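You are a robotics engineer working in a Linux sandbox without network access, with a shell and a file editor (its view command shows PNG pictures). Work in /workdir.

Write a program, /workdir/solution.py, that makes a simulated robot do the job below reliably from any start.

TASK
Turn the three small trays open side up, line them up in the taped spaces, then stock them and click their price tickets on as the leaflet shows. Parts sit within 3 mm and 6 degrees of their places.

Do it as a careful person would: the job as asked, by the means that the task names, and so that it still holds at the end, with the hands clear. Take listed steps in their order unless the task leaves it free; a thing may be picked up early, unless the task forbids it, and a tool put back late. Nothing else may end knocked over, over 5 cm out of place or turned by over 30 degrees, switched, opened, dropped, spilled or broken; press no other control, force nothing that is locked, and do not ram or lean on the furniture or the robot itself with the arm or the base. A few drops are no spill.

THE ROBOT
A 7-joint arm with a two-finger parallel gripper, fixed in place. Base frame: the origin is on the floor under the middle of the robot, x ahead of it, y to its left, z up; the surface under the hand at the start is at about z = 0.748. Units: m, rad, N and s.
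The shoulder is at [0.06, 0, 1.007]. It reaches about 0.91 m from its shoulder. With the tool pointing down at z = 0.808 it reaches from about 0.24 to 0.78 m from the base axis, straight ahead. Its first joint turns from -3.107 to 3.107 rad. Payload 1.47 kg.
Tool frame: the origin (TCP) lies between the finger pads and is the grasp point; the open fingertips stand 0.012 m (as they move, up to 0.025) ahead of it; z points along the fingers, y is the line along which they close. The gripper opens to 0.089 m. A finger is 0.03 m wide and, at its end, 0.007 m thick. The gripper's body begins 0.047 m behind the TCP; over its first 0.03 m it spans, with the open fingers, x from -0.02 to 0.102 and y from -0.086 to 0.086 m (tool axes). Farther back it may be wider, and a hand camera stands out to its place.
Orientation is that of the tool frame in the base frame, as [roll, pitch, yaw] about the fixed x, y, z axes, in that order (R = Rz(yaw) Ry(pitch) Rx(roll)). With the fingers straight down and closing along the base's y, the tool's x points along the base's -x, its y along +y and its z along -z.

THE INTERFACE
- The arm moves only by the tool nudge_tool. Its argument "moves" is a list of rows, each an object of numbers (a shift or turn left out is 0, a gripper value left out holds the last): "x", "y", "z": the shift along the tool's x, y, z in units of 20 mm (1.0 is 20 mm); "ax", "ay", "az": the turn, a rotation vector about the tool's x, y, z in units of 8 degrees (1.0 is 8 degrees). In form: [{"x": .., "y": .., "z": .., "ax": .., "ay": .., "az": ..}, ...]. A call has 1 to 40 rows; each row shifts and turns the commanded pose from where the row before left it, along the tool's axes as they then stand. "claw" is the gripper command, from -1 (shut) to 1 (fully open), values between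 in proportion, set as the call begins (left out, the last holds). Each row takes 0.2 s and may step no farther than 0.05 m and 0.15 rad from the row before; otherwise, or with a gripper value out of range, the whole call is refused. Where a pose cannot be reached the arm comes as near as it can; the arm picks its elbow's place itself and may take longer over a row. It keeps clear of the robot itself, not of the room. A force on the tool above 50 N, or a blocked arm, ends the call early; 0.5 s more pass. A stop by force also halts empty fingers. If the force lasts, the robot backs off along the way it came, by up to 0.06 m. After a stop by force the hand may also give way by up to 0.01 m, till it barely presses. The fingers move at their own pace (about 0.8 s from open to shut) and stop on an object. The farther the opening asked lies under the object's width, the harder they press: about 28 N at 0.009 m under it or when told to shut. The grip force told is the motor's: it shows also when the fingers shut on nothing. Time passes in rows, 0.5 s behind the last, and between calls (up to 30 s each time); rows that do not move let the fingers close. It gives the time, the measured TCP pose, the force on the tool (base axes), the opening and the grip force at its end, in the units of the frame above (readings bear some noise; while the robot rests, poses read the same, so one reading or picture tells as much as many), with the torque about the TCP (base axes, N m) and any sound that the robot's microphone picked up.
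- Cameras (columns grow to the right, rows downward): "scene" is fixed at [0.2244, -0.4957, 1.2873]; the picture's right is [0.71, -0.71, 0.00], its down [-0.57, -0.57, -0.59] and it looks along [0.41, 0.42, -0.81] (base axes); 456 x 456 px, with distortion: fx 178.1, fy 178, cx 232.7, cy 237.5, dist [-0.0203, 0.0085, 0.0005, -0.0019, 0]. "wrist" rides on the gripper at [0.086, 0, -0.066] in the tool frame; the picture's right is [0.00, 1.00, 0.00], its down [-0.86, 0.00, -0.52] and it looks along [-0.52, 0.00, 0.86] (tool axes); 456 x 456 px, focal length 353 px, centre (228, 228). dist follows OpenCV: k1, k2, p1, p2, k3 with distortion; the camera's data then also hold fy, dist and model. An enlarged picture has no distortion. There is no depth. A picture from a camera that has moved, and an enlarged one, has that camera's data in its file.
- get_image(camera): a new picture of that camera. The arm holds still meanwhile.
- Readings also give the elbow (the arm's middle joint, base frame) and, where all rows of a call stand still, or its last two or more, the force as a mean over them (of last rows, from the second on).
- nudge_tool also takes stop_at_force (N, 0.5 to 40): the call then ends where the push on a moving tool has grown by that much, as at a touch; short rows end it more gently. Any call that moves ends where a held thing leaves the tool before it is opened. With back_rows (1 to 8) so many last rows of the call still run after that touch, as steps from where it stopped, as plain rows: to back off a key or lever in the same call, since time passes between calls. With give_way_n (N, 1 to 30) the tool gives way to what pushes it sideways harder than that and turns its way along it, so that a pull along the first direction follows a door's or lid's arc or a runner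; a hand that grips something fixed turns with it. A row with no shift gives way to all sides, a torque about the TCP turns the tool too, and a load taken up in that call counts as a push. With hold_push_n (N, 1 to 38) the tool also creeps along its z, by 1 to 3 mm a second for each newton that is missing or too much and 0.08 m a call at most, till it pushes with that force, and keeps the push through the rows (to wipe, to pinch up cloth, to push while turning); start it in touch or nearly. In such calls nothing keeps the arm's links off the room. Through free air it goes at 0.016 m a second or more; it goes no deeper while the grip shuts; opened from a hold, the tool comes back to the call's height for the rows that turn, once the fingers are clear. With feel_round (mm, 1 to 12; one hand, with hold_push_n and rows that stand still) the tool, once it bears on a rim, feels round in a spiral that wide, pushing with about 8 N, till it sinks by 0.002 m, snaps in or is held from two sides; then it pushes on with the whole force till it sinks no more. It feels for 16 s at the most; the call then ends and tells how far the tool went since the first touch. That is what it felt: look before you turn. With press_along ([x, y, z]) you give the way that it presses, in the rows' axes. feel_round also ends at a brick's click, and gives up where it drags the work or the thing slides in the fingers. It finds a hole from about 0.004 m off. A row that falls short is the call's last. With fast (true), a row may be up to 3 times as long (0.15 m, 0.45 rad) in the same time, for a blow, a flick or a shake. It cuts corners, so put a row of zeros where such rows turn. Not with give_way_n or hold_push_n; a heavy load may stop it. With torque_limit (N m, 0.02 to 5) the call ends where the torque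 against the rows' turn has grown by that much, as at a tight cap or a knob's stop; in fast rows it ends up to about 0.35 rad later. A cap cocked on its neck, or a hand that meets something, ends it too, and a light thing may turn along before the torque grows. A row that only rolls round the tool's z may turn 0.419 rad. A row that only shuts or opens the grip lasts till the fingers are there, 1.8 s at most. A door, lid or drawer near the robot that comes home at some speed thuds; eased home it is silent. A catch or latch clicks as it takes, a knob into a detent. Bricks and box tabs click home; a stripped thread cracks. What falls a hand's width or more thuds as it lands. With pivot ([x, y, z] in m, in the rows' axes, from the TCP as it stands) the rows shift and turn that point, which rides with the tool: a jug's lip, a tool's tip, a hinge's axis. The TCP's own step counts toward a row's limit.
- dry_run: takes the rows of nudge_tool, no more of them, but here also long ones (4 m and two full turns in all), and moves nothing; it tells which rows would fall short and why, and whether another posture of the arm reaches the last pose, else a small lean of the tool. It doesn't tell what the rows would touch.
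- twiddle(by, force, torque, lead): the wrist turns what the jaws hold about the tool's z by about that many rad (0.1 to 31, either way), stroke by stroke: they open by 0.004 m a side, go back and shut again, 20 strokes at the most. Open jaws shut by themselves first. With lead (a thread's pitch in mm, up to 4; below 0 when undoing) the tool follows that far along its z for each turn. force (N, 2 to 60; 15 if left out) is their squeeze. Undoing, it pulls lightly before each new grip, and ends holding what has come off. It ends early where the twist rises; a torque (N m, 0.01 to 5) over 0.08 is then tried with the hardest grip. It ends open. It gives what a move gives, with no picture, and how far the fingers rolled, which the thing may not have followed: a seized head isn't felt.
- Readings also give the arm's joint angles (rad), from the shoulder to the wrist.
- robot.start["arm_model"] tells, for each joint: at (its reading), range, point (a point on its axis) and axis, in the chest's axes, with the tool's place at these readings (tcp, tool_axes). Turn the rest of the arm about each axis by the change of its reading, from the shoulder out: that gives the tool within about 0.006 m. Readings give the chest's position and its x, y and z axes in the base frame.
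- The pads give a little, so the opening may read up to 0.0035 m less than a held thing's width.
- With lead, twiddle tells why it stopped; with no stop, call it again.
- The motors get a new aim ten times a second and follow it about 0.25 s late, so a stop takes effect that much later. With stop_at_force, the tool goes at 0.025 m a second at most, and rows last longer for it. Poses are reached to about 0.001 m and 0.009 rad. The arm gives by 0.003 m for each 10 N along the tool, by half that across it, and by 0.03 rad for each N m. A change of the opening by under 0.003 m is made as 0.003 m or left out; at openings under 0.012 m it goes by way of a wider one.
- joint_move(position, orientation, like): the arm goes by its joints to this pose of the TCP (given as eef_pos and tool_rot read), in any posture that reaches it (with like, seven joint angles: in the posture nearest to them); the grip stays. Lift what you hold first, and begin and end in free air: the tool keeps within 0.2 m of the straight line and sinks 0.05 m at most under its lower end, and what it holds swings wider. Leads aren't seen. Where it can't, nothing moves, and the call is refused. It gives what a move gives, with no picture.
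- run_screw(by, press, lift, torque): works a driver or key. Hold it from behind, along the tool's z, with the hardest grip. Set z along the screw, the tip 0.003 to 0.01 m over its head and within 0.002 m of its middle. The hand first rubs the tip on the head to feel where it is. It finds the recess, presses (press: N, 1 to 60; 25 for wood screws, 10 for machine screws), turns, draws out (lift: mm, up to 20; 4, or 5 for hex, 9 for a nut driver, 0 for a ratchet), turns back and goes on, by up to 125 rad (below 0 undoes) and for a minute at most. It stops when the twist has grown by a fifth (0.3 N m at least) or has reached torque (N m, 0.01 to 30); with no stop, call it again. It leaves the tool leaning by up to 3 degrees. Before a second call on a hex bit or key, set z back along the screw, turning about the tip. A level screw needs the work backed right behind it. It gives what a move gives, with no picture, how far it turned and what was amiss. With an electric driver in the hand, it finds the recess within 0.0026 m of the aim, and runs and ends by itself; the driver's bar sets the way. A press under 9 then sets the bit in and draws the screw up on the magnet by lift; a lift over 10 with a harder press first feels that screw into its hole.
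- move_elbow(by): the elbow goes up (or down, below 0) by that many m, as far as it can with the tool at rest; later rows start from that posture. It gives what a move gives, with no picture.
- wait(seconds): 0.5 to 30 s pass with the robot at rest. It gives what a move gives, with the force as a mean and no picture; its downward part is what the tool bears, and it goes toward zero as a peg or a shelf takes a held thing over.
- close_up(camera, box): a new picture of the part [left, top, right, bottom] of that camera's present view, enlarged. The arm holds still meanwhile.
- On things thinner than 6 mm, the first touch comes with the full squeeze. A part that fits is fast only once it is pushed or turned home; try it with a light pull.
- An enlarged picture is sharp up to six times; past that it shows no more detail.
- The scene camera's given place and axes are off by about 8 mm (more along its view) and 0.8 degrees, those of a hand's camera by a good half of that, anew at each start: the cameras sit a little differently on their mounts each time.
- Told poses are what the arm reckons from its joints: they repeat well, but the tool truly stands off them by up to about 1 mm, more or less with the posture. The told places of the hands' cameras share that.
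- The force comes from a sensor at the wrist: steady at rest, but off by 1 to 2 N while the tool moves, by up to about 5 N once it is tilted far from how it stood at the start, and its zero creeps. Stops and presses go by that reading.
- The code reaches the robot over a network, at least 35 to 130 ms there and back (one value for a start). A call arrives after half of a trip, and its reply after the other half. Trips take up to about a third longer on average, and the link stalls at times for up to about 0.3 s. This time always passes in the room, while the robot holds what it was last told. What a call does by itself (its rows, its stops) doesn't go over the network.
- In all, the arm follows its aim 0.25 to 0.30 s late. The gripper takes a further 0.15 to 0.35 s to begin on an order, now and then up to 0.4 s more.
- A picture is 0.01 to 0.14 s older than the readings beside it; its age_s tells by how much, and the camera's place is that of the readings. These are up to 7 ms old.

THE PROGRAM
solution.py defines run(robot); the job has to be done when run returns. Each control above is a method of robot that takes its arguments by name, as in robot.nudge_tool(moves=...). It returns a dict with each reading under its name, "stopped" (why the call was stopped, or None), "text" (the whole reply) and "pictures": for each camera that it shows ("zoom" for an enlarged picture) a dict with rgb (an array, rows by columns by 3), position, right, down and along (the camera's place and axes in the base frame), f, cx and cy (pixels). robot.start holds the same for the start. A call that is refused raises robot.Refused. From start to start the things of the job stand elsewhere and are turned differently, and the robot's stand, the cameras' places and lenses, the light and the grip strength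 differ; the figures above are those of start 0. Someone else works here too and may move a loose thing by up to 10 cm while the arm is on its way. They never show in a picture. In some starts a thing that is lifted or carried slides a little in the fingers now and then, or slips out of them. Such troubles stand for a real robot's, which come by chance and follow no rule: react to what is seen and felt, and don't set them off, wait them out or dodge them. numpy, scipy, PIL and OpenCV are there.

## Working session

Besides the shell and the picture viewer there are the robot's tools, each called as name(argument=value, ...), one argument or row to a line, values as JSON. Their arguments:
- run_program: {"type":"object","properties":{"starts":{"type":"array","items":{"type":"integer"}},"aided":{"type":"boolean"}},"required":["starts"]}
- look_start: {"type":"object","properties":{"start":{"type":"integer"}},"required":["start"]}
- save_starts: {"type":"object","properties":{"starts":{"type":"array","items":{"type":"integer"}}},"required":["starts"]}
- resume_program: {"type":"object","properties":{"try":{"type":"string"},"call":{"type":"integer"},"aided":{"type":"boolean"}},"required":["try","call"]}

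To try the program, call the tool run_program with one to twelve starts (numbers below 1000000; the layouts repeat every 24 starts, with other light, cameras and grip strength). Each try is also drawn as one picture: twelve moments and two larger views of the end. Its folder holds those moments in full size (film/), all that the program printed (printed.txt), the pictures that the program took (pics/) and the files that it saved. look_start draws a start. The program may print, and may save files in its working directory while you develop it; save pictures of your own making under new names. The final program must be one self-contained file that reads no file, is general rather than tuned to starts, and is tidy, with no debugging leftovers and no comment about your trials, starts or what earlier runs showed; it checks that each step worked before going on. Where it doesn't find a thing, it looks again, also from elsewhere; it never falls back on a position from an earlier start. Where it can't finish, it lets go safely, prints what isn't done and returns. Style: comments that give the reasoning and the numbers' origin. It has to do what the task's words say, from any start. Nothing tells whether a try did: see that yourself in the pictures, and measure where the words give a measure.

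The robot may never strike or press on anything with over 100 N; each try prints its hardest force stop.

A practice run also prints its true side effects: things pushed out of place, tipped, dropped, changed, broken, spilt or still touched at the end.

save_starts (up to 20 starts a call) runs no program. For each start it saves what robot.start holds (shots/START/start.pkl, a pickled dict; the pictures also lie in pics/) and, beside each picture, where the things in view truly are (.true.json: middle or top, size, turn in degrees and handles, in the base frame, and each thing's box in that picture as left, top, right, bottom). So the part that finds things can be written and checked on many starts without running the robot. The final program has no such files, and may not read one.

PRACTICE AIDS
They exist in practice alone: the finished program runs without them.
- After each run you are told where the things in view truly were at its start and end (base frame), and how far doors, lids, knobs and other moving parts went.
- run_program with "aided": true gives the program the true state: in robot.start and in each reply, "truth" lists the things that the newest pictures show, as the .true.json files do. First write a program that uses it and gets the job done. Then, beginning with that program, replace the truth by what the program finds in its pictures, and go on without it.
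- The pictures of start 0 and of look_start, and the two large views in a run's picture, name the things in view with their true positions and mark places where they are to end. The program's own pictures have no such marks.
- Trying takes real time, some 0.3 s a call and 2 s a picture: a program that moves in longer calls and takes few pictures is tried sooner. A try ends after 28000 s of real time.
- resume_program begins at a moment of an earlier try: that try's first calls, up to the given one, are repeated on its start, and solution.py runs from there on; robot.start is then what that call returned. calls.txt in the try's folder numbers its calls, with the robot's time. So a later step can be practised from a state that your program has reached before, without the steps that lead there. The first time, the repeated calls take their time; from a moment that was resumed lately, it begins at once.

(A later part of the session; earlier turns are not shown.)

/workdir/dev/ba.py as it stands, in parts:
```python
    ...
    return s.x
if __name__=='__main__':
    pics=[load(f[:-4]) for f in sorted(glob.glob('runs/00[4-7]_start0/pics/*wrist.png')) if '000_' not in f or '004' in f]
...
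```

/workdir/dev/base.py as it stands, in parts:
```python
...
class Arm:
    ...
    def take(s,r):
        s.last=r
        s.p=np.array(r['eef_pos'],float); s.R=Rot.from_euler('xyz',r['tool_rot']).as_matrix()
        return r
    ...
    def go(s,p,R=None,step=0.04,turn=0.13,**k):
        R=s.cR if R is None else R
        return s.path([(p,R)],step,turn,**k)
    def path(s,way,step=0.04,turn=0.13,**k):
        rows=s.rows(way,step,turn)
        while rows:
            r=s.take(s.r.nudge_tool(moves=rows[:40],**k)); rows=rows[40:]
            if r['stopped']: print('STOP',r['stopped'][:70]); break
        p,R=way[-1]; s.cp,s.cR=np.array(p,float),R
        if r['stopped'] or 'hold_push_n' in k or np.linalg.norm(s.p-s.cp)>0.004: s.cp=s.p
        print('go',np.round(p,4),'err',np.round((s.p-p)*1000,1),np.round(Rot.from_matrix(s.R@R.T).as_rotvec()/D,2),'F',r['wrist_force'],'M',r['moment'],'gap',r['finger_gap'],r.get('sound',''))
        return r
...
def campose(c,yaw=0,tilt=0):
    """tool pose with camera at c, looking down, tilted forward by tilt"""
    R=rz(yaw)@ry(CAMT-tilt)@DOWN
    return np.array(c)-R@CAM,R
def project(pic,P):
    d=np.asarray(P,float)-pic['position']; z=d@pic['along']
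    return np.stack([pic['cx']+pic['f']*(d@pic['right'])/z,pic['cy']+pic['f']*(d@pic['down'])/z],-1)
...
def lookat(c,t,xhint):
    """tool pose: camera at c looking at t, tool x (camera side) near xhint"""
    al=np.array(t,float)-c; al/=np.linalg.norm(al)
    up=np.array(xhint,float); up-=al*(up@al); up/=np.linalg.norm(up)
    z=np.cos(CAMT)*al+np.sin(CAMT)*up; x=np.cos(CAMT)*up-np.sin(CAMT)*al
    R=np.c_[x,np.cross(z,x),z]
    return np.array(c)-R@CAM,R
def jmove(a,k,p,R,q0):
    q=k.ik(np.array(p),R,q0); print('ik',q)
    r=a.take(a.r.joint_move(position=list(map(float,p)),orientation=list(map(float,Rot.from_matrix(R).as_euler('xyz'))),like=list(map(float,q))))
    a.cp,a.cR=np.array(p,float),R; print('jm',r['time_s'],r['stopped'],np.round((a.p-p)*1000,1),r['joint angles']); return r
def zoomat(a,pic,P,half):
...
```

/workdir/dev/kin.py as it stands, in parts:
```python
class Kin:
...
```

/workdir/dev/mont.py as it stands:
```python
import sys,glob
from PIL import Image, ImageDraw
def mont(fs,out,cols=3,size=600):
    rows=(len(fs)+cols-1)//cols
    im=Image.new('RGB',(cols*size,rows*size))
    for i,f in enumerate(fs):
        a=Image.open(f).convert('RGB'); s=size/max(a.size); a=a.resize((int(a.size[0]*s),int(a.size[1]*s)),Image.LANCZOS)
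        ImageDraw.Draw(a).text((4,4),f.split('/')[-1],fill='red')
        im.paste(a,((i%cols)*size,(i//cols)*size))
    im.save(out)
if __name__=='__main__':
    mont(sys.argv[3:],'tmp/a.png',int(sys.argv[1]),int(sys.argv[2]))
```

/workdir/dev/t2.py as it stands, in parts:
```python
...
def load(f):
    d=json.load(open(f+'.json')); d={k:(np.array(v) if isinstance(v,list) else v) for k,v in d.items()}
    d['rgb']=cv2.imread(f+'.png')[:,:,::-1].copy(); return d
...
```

View /workdir/tmp/a.png

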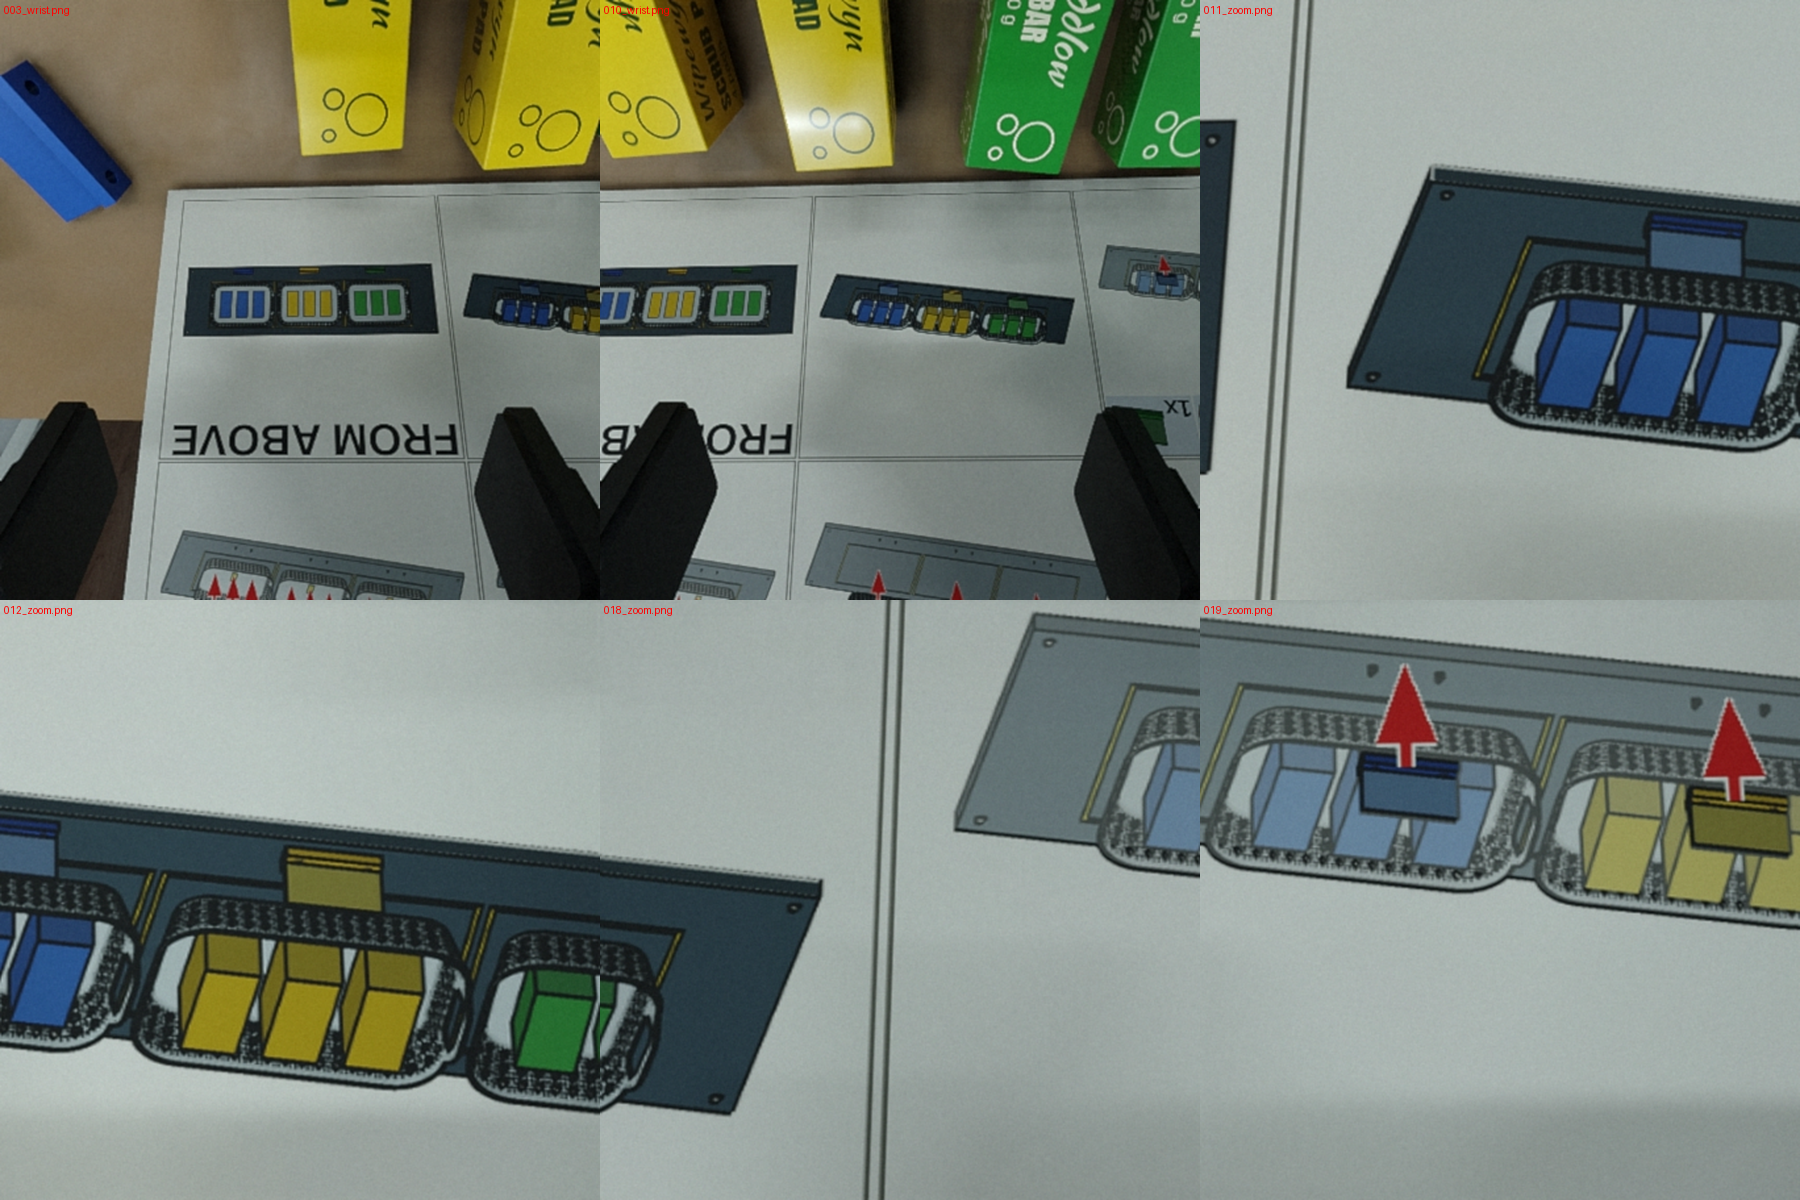

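View /workdir/tmp/b.png

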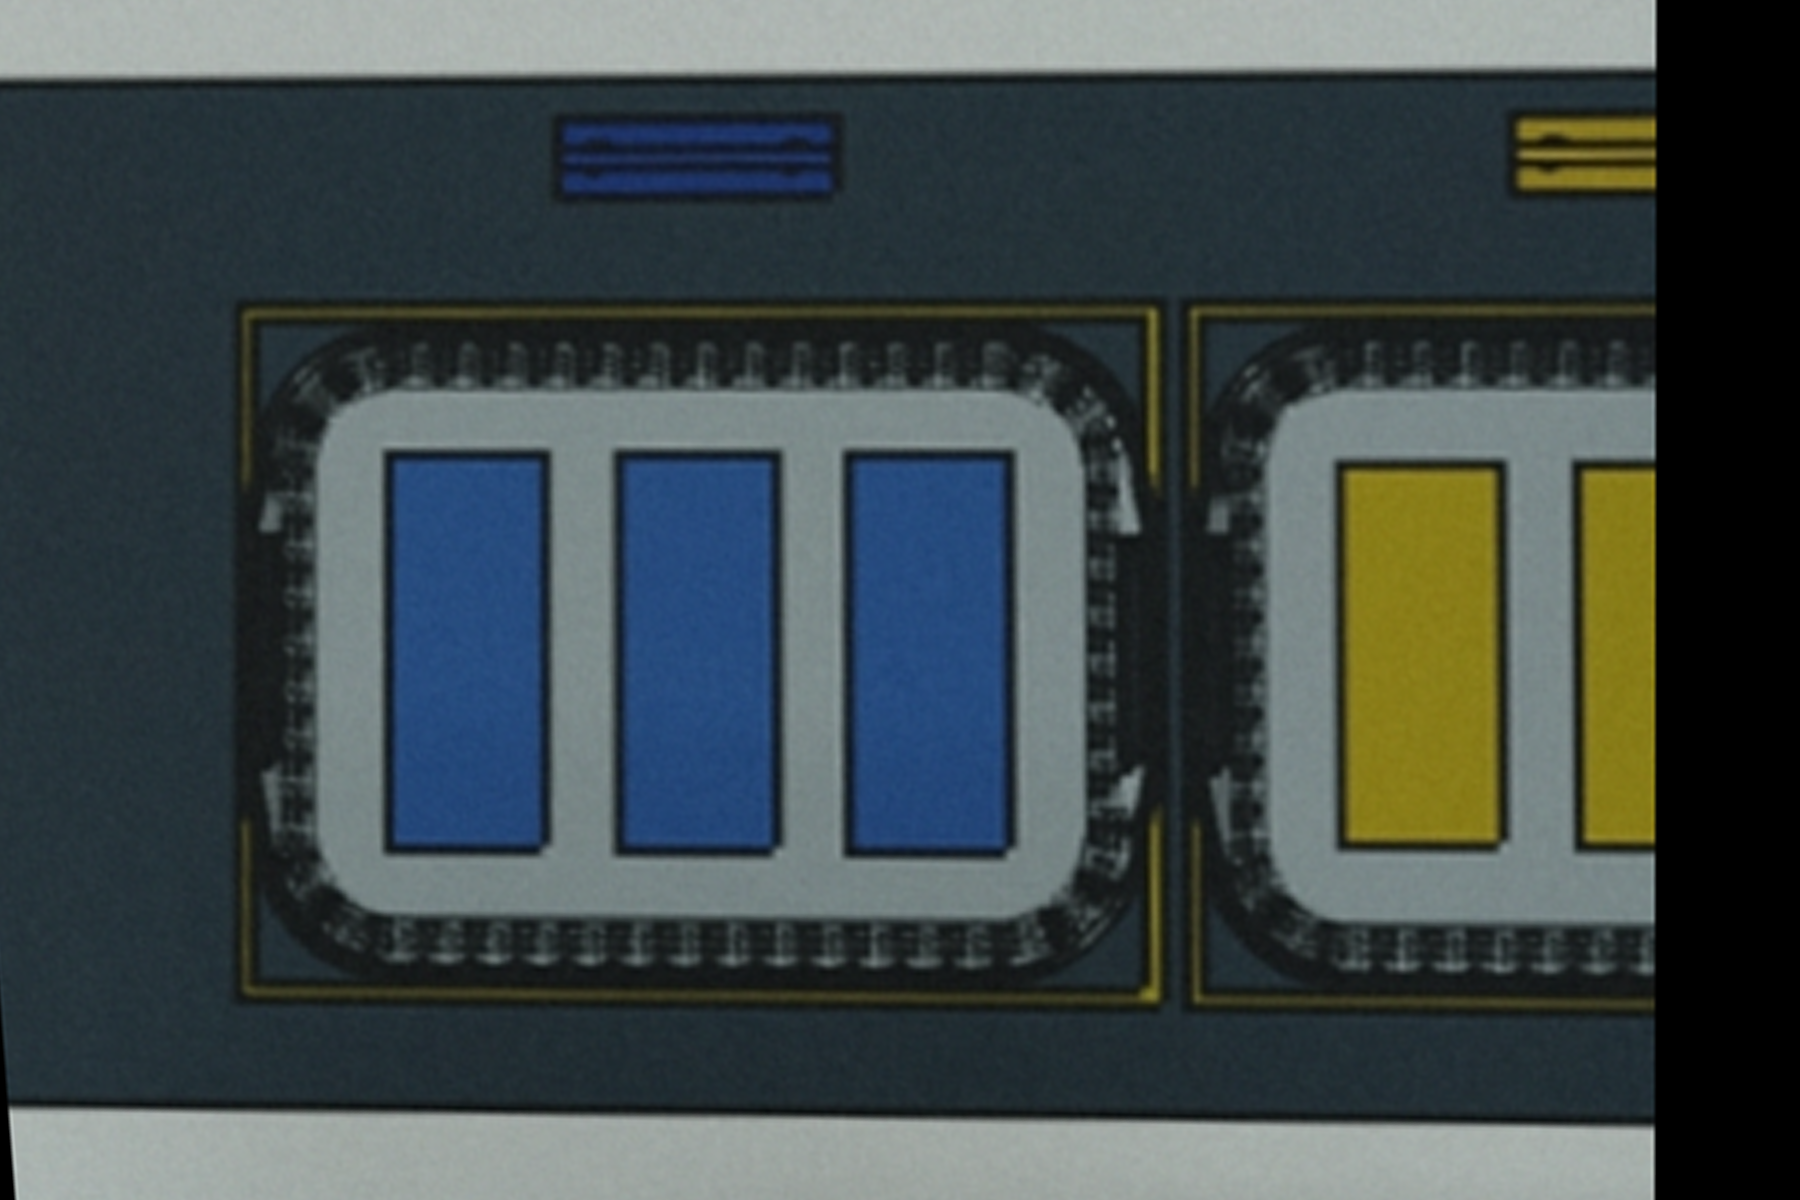

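```bash
cd /workdir; cat > dev/e2.py <<'E'
def run(robot):
    a=Arm(robot); k=Kin(robot.start)
    np.set_printoptions(precision=4,suppress=True,linewidth=150)
    print(robot.start['arm_model']['range'])
    log=[dict(robot.start['pictures']['wrist'],p=a.p,R=a.R)]
    def shot():
        r=a.take(robot.get_image(camera='wrist')); log.append(dict(r['pictures']['wrist'],p=a.p,R=a.R,q=r['joint angles']))
    jmove(a,k,*campose([0.54,0,1.28],np.pi),None); shot()
    a.go(*campose([0.54,0.28,1.28],np.pi)); shot()
    a.go(*campose([0.54,-0.36,1.28],np.pi)); shot()
    for c,t,x in [([0.42,-0.2,1.06],[0.40,-0.2,0.755],[0,-1,0]),([0.42,0.0,1.06],[0.36,0,0.755],[1,0,0]),([0.42,0.2,1.06],[0.40,0.2,0.755],[0,1,0])]:
        jmove(a,k,*lookat(np.array(c),t,x),None); shot()
    pickle.dump((log,{k:v for k,v in robot.start.items()}),open('log.pkl','wb'))
E
cat dev/base.py dev/kin.py dev/e2.py > solution.py
```

```text
(no output)
```

run_program(
  starts=[0,1,2,3,4,5,6,7,8,9],
)

```text
start 0: the program crashed; ended at 4 s after 2 calls; force stops 0; side effects: none; picture: runs/013_start0/film.png
truly, at the start (base frame, m): 
truly, at the end (base frame, m): 
[[-3.05433, 3.05433], [-2.02458, 2.05949], [-3.05433, 3.05433], [-0.05236, 3.15905], [-3.05433, 3.05433], [-1.65806, 3.10669], [-3.05433, 3.05433]]
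ik [ 0.0092 -0.5122 -0.007   2.1259 -0.0055  0.9844  0.004 ]
jm 3.6 None [-0.3 -0.  -0. ] [0.007, -0.513, -0.003, 2.128, -0.003, 0.983, 0.002]
Traceback (most recent call last):
  File "solution.py", line 175, in run
    jmove(a,k,*campose([0.54,0,1.28],np.pi),None); shot()
                                                   ~~~~^^
  File "solution.py", line 174, in shot
    r=a.take(robot.get_image(camera='wrist')); log.append(dict(r['pictures']['wrist'],p=a.p,R=a.R,q=r['joint angles']))
  File "solution.py", line 15, in take
    s.p=np.array(r['eef_pos'],float); s.R=Rot.from_euler('xyz',r['tool_rot']).as_matrix()
                 ~^^^^^^^^^^^
KeyError: 'eef_pos'

start 1: the program crashed; ended at 4 s after 2 calls; force stops 0; side effects: none; picture: runs/013_start1/film.png
truly, at the start (base frame, m): 
truly, at the end (base frame, m): 
[[-3.05433, 3.05433], [-2.02458, 2.05949], [-3.05433, 3.05433], [-0.05236, 3.15905], [-3.05433, 3.05433], [-1.65806, 3.10669], [-3.05433, 3.05433]]
ik [ 0.0093 -0.5117 -0.0068  2.1248 -0.0055  0.9849  0.0043]
jm 3.5 None [ 0.4 -0.2 -0. ] [0.01, -0.513, -0.009, 2.128, -0.007, 0.979, 0.009]
Traceback (most recent call last):
  File "solution.py", line 175, in run
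    jmove(a,k,*campose([0.54,0,1.28],np.pi),None); shot()
                                                   ~~~~^^
  File "solution.py", line 174, in shot
    r=a.take(robot.get_image(camera='wrist')); log.append(dict(r['pictures']['wrist'],p=a.p,R=a.R,q=r['joint angles']))
  File "solution.py", line 15, in take
    s.p=np.array(r['eef_pos'],float); s.R=Rot.from_euler('xyz',r['tool_rot']).as_matrix()
                 ~^^^^^^^^^^^
KeyError: 'eef_pos'

start 2: the program crashed; ended at 4 s after 2 calls; force stops 0; side effects: none; picture: runs/013_start2/film.png
truly, at the start (base frame, m): 
truly, at the end (base frame, m): 
[[-3.05433, 3.05433], [-2.02458, 2.05949], [-3.05433, 3.05433], [-0.05236, 3.15905], [-3.05433, 3.05433], [-1.65806, 3.10669], [-3.05433, 3.05433]]
ik [ 0.0092 -0.5115 -0.0066  2.1251 -0.0056  0.9845  0.0045]
jm 3.8 None [0.1 0.2 0.4] [-0.005, -0.511, 0.003, 2.124, 0.007, 0.984, -0.007]
Traceback (most recent call last):
  File "solution.py", line 175, in run
    jmove(a,k,*campose([0.54,0,1.28],np.pi),None); shot()
                                                   ~~~~^^
  File "solution.py", line 174, in shot
    r=a.take(robot.get_image(camera='wrist')); log.append(dict(r['pictures']['wrist'],p=a.p,R=a.R,q=r['joint angles']))
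  File "solution.py", line 15, in take
    s.p=np.array(r['eef_pos'],float); s.R=Rot.from_euler('xyz',r['tool_rot']).as_matrix()
                 ~^^^^^^^^^^^
KeyError: 'eef_pos'

start 3: the program crashed; ended at 4 s after 2 calls; force stops 0; side effects: none; picture: runs/013_start3/film.png
truly, at the start (base frame, m): 
truly, at the end (base frame, m): 
[[-3.05433, 3.05433], [-2.02458, 2.05949], [-3.05433, 3.05433], [-0.05236, 3.15905], [-3.05433, 3.05433], [-1.65806, 3.10669], [-3.05433, 3.05433]]
ik [ 0.0089 -0.5116 -0.007   2.125  -0.0053  0.9848  0.0036]
jm 3.5 None [-0.3  0.3 -0. ] [0.021, -0.513, -0.014, 2.126, -0.01, 0.984, 0.005]
Traceback (most recent call last):
  File "solution.py", line 175, in run
    jmove(a,k,*campose([0.54,0,1.28],np.pi),None); shot()
                                                   ~~~~^^
  File "solution.py", line 174, in shot
    r=a.take(robot.get_image(camera='wrist')); log.append(dict(r['pictures']['wrist'],p=a.p,R=a.R,q=r['joint angles']))
  File "solution.py", line 15, in take
    s.p=np.array(r['eef_pos'],float); s.R=Rot.from_euler('xyz',r['tool_rot']).as_matrix()
                 ~^^^^^^^^^^^
KeyError: 'eef_pos'

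start 4: the program crashed; ended at 4 s after 2 calls; force stops 0; side effects: none; picture: runs/013_start4/film.png
truly, at the start (base frame, m): 
truly, at the end (base frame, m): 
[[-3.05433, 3.05433], [-2.02458, 2.05949], [-3.05433, 3.05433], [-0.05236, 3.15905], [-3.05433, 3.05433], [-1.65806, 3.10669], [-3.05433, 3.05433]]
ik [ 0.0092 -0.5112 -0.0067  2.1242 -0.0053  0.9852  0.004 ]
jm 3.8 None [ 0.3 -0.1 -0.3] [0.014, -0.51, -0.012, 2.124, -0.003, 0.984, 0.0]
Traceback (most recent call last):
  File "solution.py", line 175, in run
    jmove(a,k,*campose([0.54,0,1.28],np.pi),None); shot()
                                                   ~~~~^^
  File "solution.py", line 174, in shot
    r=a.take(robot.get_image(camera='wrist')); log.append(dict(r['pictures']['wrist'],p=a.p,R=a.R,q=r['joint angles']))
  File "solution.py", line 15, in take
    s.p=np.array(r['eef_pos'],float); s.R=Rot.from_euler('xyz',r['tool_rot']).as_matrix()
                 ~^^^^^^^^^^^
KeyError: 'eef_pos'

start 5: the program crashed; ended at 4 s after 2 calls; force stops 0; side effects: none; picture: runs/013_start5/film.png
truly, at the start (base frame, m): 
truly, at the end (base frame, m): 
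[[-3.05433, 3.05433], [-2.02458, 2.05949], [-3.05433, 3.05433], [-0.05236, 3.15905], [-3.05433, 3.05433], [-1.65806, 3.10669], [-3.05433, 3.05433]]
ik [ 0.0094 -0.5113 -0.0067  2.1252 -0.0056  0.9843  0.0044]
jm 3.7 None [-0.  -0.2 -0.3] [0.012, -0.511, -0.009, 2.126, -0.009, 0.984, 0.005]
Traceback (most recent call last):
  File "solution.py", line 175, in run
    jmove(a,k,*campose([0.54,0,1.28],np.pi),None); shot()
                                                   ~~~~^^
  File "solution.py", line 174, in shot
    r=a.take(robot.get_image(camera='wrist')); log.append(dict(r['pictures']['wrist'],p=a.p,R=a.R,q=r['joint angles']))
  File "solution.py", line 15, in take
    s.p=np.array(r['eef_pos'],float); s.R=Rot.from_euler('xyz',r['tool_rot']).as_matrix()
                 ~^^^^^^^^^^^
KeyError: 'eef_pos'

start 6: the program crashed; ended at 4 s after 2 calls; force stops 0; side effects: none; picture: runs/013_start6/film.png
truly, at the start (base frame, m): 
truly, at the end (base frame, m): 
[[-3.05433, 3.05433], [-2.02458, 2.05949], [-3.05433, 3.05433], [-0.05236, 3.15905], [-3.05433, 3.05433], [-1.65806, 3.10669], [-3.05433, 3.05433]]
ik [ 0.0092 -0.5119 -0.0069  2.1258 -0.0054  0.9843  0.0038]
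jm 3.6 None [0.3 0.3 0.1] [0.014, -0.51, -0.009, 2.122, -0.007, 0.986, 0.005]
Traceback (most recent call last):
  File "solution.py", line 175, in run
    jmove(a,k,*campose([0.54,0,1.28],np.pi),None); shot()
                                                   ~~~~^^
  File "solution.py", line 174, in shot
    r=a.take(robot.get_image(camera='wrist')); log.append(dict(r['pictures']['wrist'],p=a.p,R=a.R,q=r['joint angles']))
  File "solution.py", line 15, in take
    s.p=np.array(r['eef_pos'],float); s.R=Rot.from_euler('xyz',r['tool_rot']).as_matrix()
                 ~^^^^^^^^^^^
KeyError: 'eef_pos'

start 7: the program crashed; ended at 4 s after 2 calls; force stops 0; side effects: none; picture: runs/013_start7/film.png
truly, at the start (base frame, m): 
truly, at the end (base frame, m): 
[[-3.05433, 3.05433], [-2.02458, 2.05949], [-3.05433, 3.05433], [-0.05236, 3.15905], [-3.05433, 3.05433], [-1.65806, 3.10669], [-3.05433, 3.05433]]
ik [ 0.0092 -0.5113 -0.0068  2.1248 -0.0055  0.9845  0.0042]
jm 3.7 None [-0.6 -0.1  0.1] [-0.016, -0.513, 0.01, 2.126, 0.009, 0.986, -0.007]
Traceback (most recent call last):
  File "solution.py", line 175, in run
    jmove(a,k,*campose([0.54,0,1.28],np.pi),None); shot()
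                                                   ~~~~^^
  File "solution.py", line 174, in shot
    r=a.take(robot.get_image(camera='wrist')); log.append(dict(r['pictures']['wrist'],p=a.p,R=a.R,q=r['joint angles']))
  File "solution.py", line 15, in take
    s.p=np.array(r['eef_pos'],float); s.R=Rot.from_euler('xyz',r['tool_rot']).as_matrix()
                 ~^^^^^^^^^^^
KeyError: 'eef_pos'

start 8: the program crashed; ended at 4 s after 2 calls; force stops 0; side effects: none; picture: runs/013_start8/film.png
truly, at the start (base frame, m): 
truly, at the end (base frame, m): 
[[-3.05433, 3.05433], [-2.02458, 2.05949], [-3.05433, 3.05433], [-0.05236, 3.15905], [-3.05433, 3.05433], [-1.65806, 3.10669], [-3.05433, 3.05433]]
ik [ 0.0091 -0.5109 -0.0066  2.1245 -0.0053  0.9845  0.0044]
jm 4.2 None [-0.2 -0.2  0.2] [0.009, -0.513, -0.007, 2.126, -0.005, 0.984, 0.003]
Traceback (most recent call last):
  File "solution.py", line 175, in run
    jmove(a,k,*campose([0.54,0,1.28],np.pi),None); shot()
                                                   ~~~~^^
  File "solution.py", line 174, in shot
    r=a.take(robot.get_image(camera='wrist')); log.append(dict(r['pictures']['wrist'],p=a.p,R=a.R,q=r['joint angles']))
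  File "solution.py", line 15, in take
    s.p=np.array(r['eef_pos'],float); s.R=Rot.from_euler('xyz',r['tool_rot']).as_matrix()
                 ~^^^^^^^^^^^
KeyError: 'eef_pos'

start 9: the program crashed; ended at 4 s after 2 calls; force stops 0; side effects: none; picture: runs/013_start9/film.png
truly, at the start (base frame, m): 
truly, at the end (base frame, m): 
[[-3.05433, 3.05433], [-2.02458, 2.05949], [-3.05433, 3.05433], [-0.05236, 3.15905], [-3.05433, 3.05433], [-1.65806, 3.10669], [-3.05433, 3.05433]]
ik [ 0.0093 -0.5123 -0.007   2.1259 -0.0055  0.9844  0.0041]
jm 3.5 None [-0.4  0.2 -0.1] [0.007, -0.513, -0.003, 2.128, -0.005, 0.983, 0.003]
Traceback (most recent call last):
  File "solution.py", line 175, in run
    jmove(a,k,*campose([0.54,0,1.28],np.pi),None); shot()
                                                   ~~~~^^
  File "solution.py", line 174, in shot
    r=a.take(robot.get_image(camera='wrist')); log.append(dict(r['pictures']['wrist'],p=a.p,R=a.R,q=r['joint angles']))
  File "solution.py", line 15, in take
    s.p=np.array(r['eef_pos'],float); s.R=Rot.from_euler('xyz',r['tool_rot']).as_matrix()
                 ~^^^^^^^^^^^
KeyError: 'eef_pos'
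```

```bash
cd /workdir; rm -rf runs/013_*; sed -i "s/r=a.take(robot.get_image(camera='wrist')); log.append(dict(r\['pictures'\]\['wrist'\],p=a.p,R=a.R,q=r\['joint angles'\]))/log.append(dict(a.pic(),p=a.p,R=a.R,q=a.last['joint angles']))/; /arm_model/d" dev/e2.py; sed -i "s/^        print('go'/        if VERB: print('go'/; s/; print('ik',q)//; s/; print('jm',r\['time_s'\]/\n    if VERB: print('jm',r['time_s']/; s/r\['joint angles'\]); return r/r['joint angles'])\n    return r/" dev/base.py; sed -i '1a VERB=True' dev/base.py; sed -i 's/^def run(robot):/VERB=False\ndef run(robot):/' dev/e2.py; cat dev/base.py dev/kin.py dev/e2.py > solution.py; grep -n -A6 "def jmove" solution.py; cat dev/e2.py
```

```text
67:def jmove(a,k,p,R,q0):
68-    q=k.ik(np.array(p),R,q0)
69-    r=a.take(a.r.joint_move(position=list(map(float,p)),orientation=list(map(float,Rot.from_matrix(R).as_euler('xyz'))),like=list(map(float,q))))
70-    a.cp,a.cR=np.array(p,float),R
71-    if VERB: print('jm',r['time_s'],r['stopped'],np.round((a.p-p)*1000,1),r['joint angles'])
72-    return r
73-def zoomat(a,pic,P,half):
VERB=False
def run(robot):
    a=Arm(robot); k=Kin(robot.start)
    np.set_printoptions(precision=4,suppress=True,linewidth=150)
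    log=[dict(robot.start['pictures']['wrist'],p=a.p,R=a.R)]
    def shot():
        log.append(dict(a.pic(),p=a.p,R=a.R,q=a.last['joint angles']))
    jmove(a,k,*campose([0.54,0,1.28],np.pi),None); shot()
    a.go(*campose([0.54,0.28,1.28],np.pi)); shot()
    a.go(*campose([0.54,-0.36,1.28],np.pi)); shot()
    for c,t,x in [([0.42,-0.2,1.06],[0.40,-0.2,0.755],[0,-1,0]),([0.42,0.0,1.06],[0.36,0,0.755],[1,0,0]),([0.42,0.2,1.06],[0.40,0.2,0.755],[0,1,0])]:
        jmove(a,k,*lookat(np.array(c),t,x),None); shot()
    pickle.dump((log,{k:v for k,v in robot.start.items()}),open('log.pkl','wb'))
```

run_program(
  starts=[0],
)

```text
start 0: the program ran to its end; ended at 24 s after 12 calls; force stops 0; side effects: none; picture: runs/014_start0/film.png
truly, at the start (base frame, m): 
truly, at the end (base frame, m):
```

```bash
cd /workdir; ls runs/014_start0 runs/014_start0/pics; python3 dev/mont.py 3 600 $(ls runs/014_start0/pics/*wrist.png | tail -6)
```

```text
runs/014_start0:
calls.txt
film
film.png
log.pkl
pics
printed.txt
solution.py

runs/014_start0/pics:
000_scene.json
000_scene.png
000_wrist.json
000_wrist.png
002_wrist.json
002_wrist.png
005_wrist.json
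005_wrist.png
007_wrist.json
007_wrist.png
010_wrist.json
010_wrist.png
013_wrist.json
013_wrist.png
015_wrist.json
015_wrist.png
```

View /workdir/tmp/a.png

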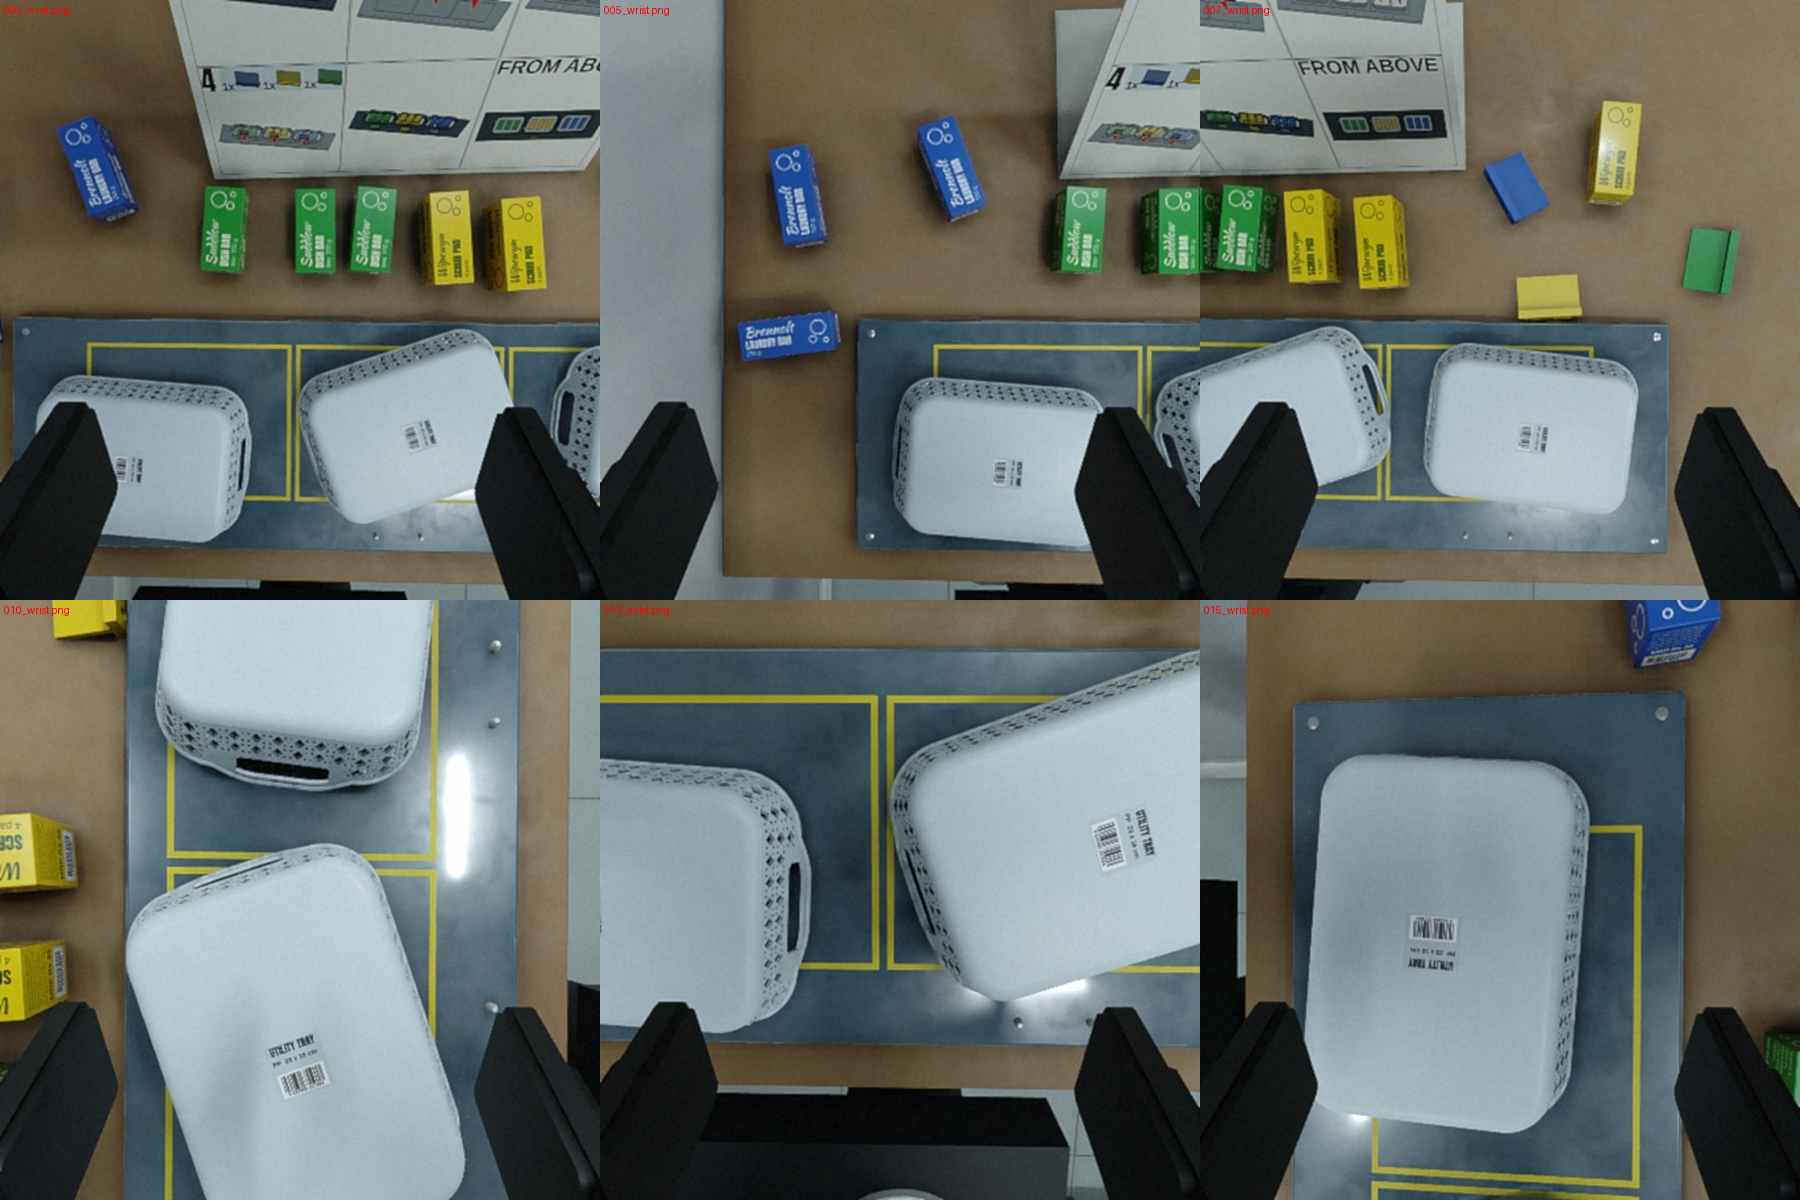

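run_program(
  starts=[1,2,3,4,5,6,7,8,9,10],
)

```text
start 1: the program ran to its end; ended at 23 s after 12 calls; force stops 0; side effects: none; picture: runs/015_start1/film.png
truly, at the start (base frame, m): 
truly, at the end (base frame, m):

start 2: the program ran to its end; ended at 23 s after 12 calls; force stops 0; side effects: none; picture: runs/015_start2/film.png
truly, at the start (base frame, m): 
truly, at the end (base frame, m):

start 3: the program ran to its end; ended at 23 s after 12 calls; force stops 0; side effects: none; picture: runs/015_start3/film.png
truly, at the start (base frame, m): 
truly, at the end (base frame, m):

start 4: the program ran to its end; ended at 23 s after 12 calls; force stops 0; side effects: none; picture: runs/015_start4/film.png
truly, at the start (base frame, m): 
truly, at the end (base frame, m):

start 5: the program ran to its end; ended at 23 s after 12 calls; force stops 0; side effects: none; picture: runs/015_start5/film.png
truly, at the start (base frame, m): 
truly, at the end (base frame, m):

start 6: the program ran to its end; ended at 23 s after 12 calls; force stops 0; side effects: none; picture: runs/015_start6/film.png
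truly, at the start (base frame, m): 
truly, at the end (base frame, m):

start 7: the program ran to its end; ended at 24 s after 12 calls; force stops 0; side effects: none; picture: runs/015_start7/film.png
truly, at the start (base frame, m): 
truly, at the end (base frame, m):

start 8: the program ran to its end; ended at 24 s after 12 calls; force stops 0; side effects: none; picture: runs/015_start8/film.png
truly, at the start (base frame, m): 
truly, at the end (base frame, m):

start 9: the program ran to its end; ended at 23 s after 12 calls; force stops 0; side effects: none; picture: runs/015_start9/film.png
truly, at the start (base frame, m): 
truly, at the end (base frame, m):

start 10: the program ran to its end; ended at 24 s after 12 calls; force stops 0; side effects: none; picture: runs/015_start10/film.png
truly, at the start (base frame, m): 
truly, at the end (base frame, m):
```

run_program(
  starts=[11,12,13,14,15,16,17,18,19],
)

```text
start 11: the program ran to its end; ended at 23 s after 12 calls; force stops 0; side effects: none; picture: runs/016_start11/film.png
truly, at the start (base frame, m): 
truly, at the end (base frame, m):

start 12: the program ran to its end; ended at 24 s after 12 calls; force stops 0; side effects: none; picture: runs/016_start12/film.png
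truly, at the start (base frame, m): 
truly, at the end (base frame, m):

start 13: the program ran to its end; ended at 23 s after 12 calls; force stops 0; side effects: none; picture: runs/016_start13/film.png
truly, at the start (base frame, m): 
truly, at the end (base frame, m):

start 14: the program ran to its end; ended at 23 s after 12 calls; force stops 0; side effects: none; picture: runs/016_start14/film.png
truly, at the start (base frame, m): 
truly, at the end (base frame, m):

start 15: the program ran to its end; ended at 24 s after 12 calls; force stops 0; side effects: none; picture: runs/016_start15/film.png
truly, at the start (base frame, m): 
truly, at the end (base frame, m):

start 16: the program ran to its end; ended at 23 s after 12 calls; force stops 0; side effects: none; picture: runs/016_start16/film.png
truly, at the start (base frame, m): 
truly, at the end (base frame, m):

start 17: the program ran to its end; ended at 23 s after 12 calls; force stops 0; side effects: none; picture: runs/016_start17/film.png
truly, at the start (base frame, m): 
truly, at the end (base frame, m):

start 18: the program ran to its end; ended at 24 s after 12 calls; force stops 0; side effects: none; picture: runs/016_start18/film.png
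truly, at the start (base frame, m): 
truly, at the end (base frame, m):

start 19: the program ran to its end; ended at 23 s after 12 calls; force stops 0; side effects: none; picture: runs/016_start19/film.png
truly, at the start (base frame, m): 
truly, at the end (base frame, m):
```

```bash
cd /workdir; ls runs
```

```text
001_start0
003_start0
004_start0
005_start0
006_start0
007_start0
008_start0
009_start0
010_start0
011_start0
012_start0
014_start0
015_start1
015_start10
015_start2
015_start3
015_start4
015_start5
015_start6
015_start7
015_start8
015_start9
016_start11
016_start12
016_start13
016_start14
016_start15
016_start16
016_start17
016_start18
016_start19
```

```bash
cd /workdir; mkdir -p data; for s in $(seq 0 19); do cp runs/01[456]_start$s/log.pkl data/s$s.pkl; done
cat > dev/mos.py <<'E'
import sys,pickle; sys.path.insert(0,'dev')
from base import *
def mosaic(pics,z=0.77,res=0.0016):
    X,Y=np.meshgrid(np.arange(0.92,0.22,-res),np.arange(0.70,-0.72,-res),indexing='ij')
    P=np.stack([X,Y,np.full_like(X,z)],-1); best=np.full(X.shape,1e9); out=np.zeros(X.shape+(3,),np.uint8)
    for p in pics:
        uv=project(p,P)-.5; im=cv2.remap(p['rgb'],uv[...,0].astype('f4'),uv[...,1].astype('f4'),cv2.INTER_LINEAR)
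        c=np.abs(uv[...,0]-228)+1e3*((uv<0)|(uv>455)).any(-1)+300*((uv[...,1]>300)&(np.abs(uv[...,0]-228)>130))
        m=(c<best)&(c<1e3); out[m]=im[m]; best[m]=c[m]
    out=np.ascontiguousarray(out)
    for r in (0.72,0.80): cv2.circle(out,(int(0.70/res),int((0.92-0.06)/res)),int(r/res),(255,0,0),1)
    return out
if __name__=='__main__':
    ims=[]
    for s in map(int,sys.argv[1:]):
        log,st=pickle.load(open(f'data/s{s}.pkl','rb')); m=mosaic(log[1:4]); cv2.putText(m,str(s),(5,30),0,1,(255,0,0),2); ims.append(m)
    cv2.imwrite('tmp/a.png',np.vstack([np.hstack(ims[i:i+2]) for i in range(0,len(ims),2)])[...,::-1])
E
python3 dev/mos.py 1 2 3 4 5 6 7 8; cp tmp/a.png tmp/a1.png;  python3 dev/mos.py 9 10 11 12 13 14; cp tmp/a.png tmp/a2.png; python3 dev/mos.py 15 16 17 18 19 0
```

```text
(no output)
```

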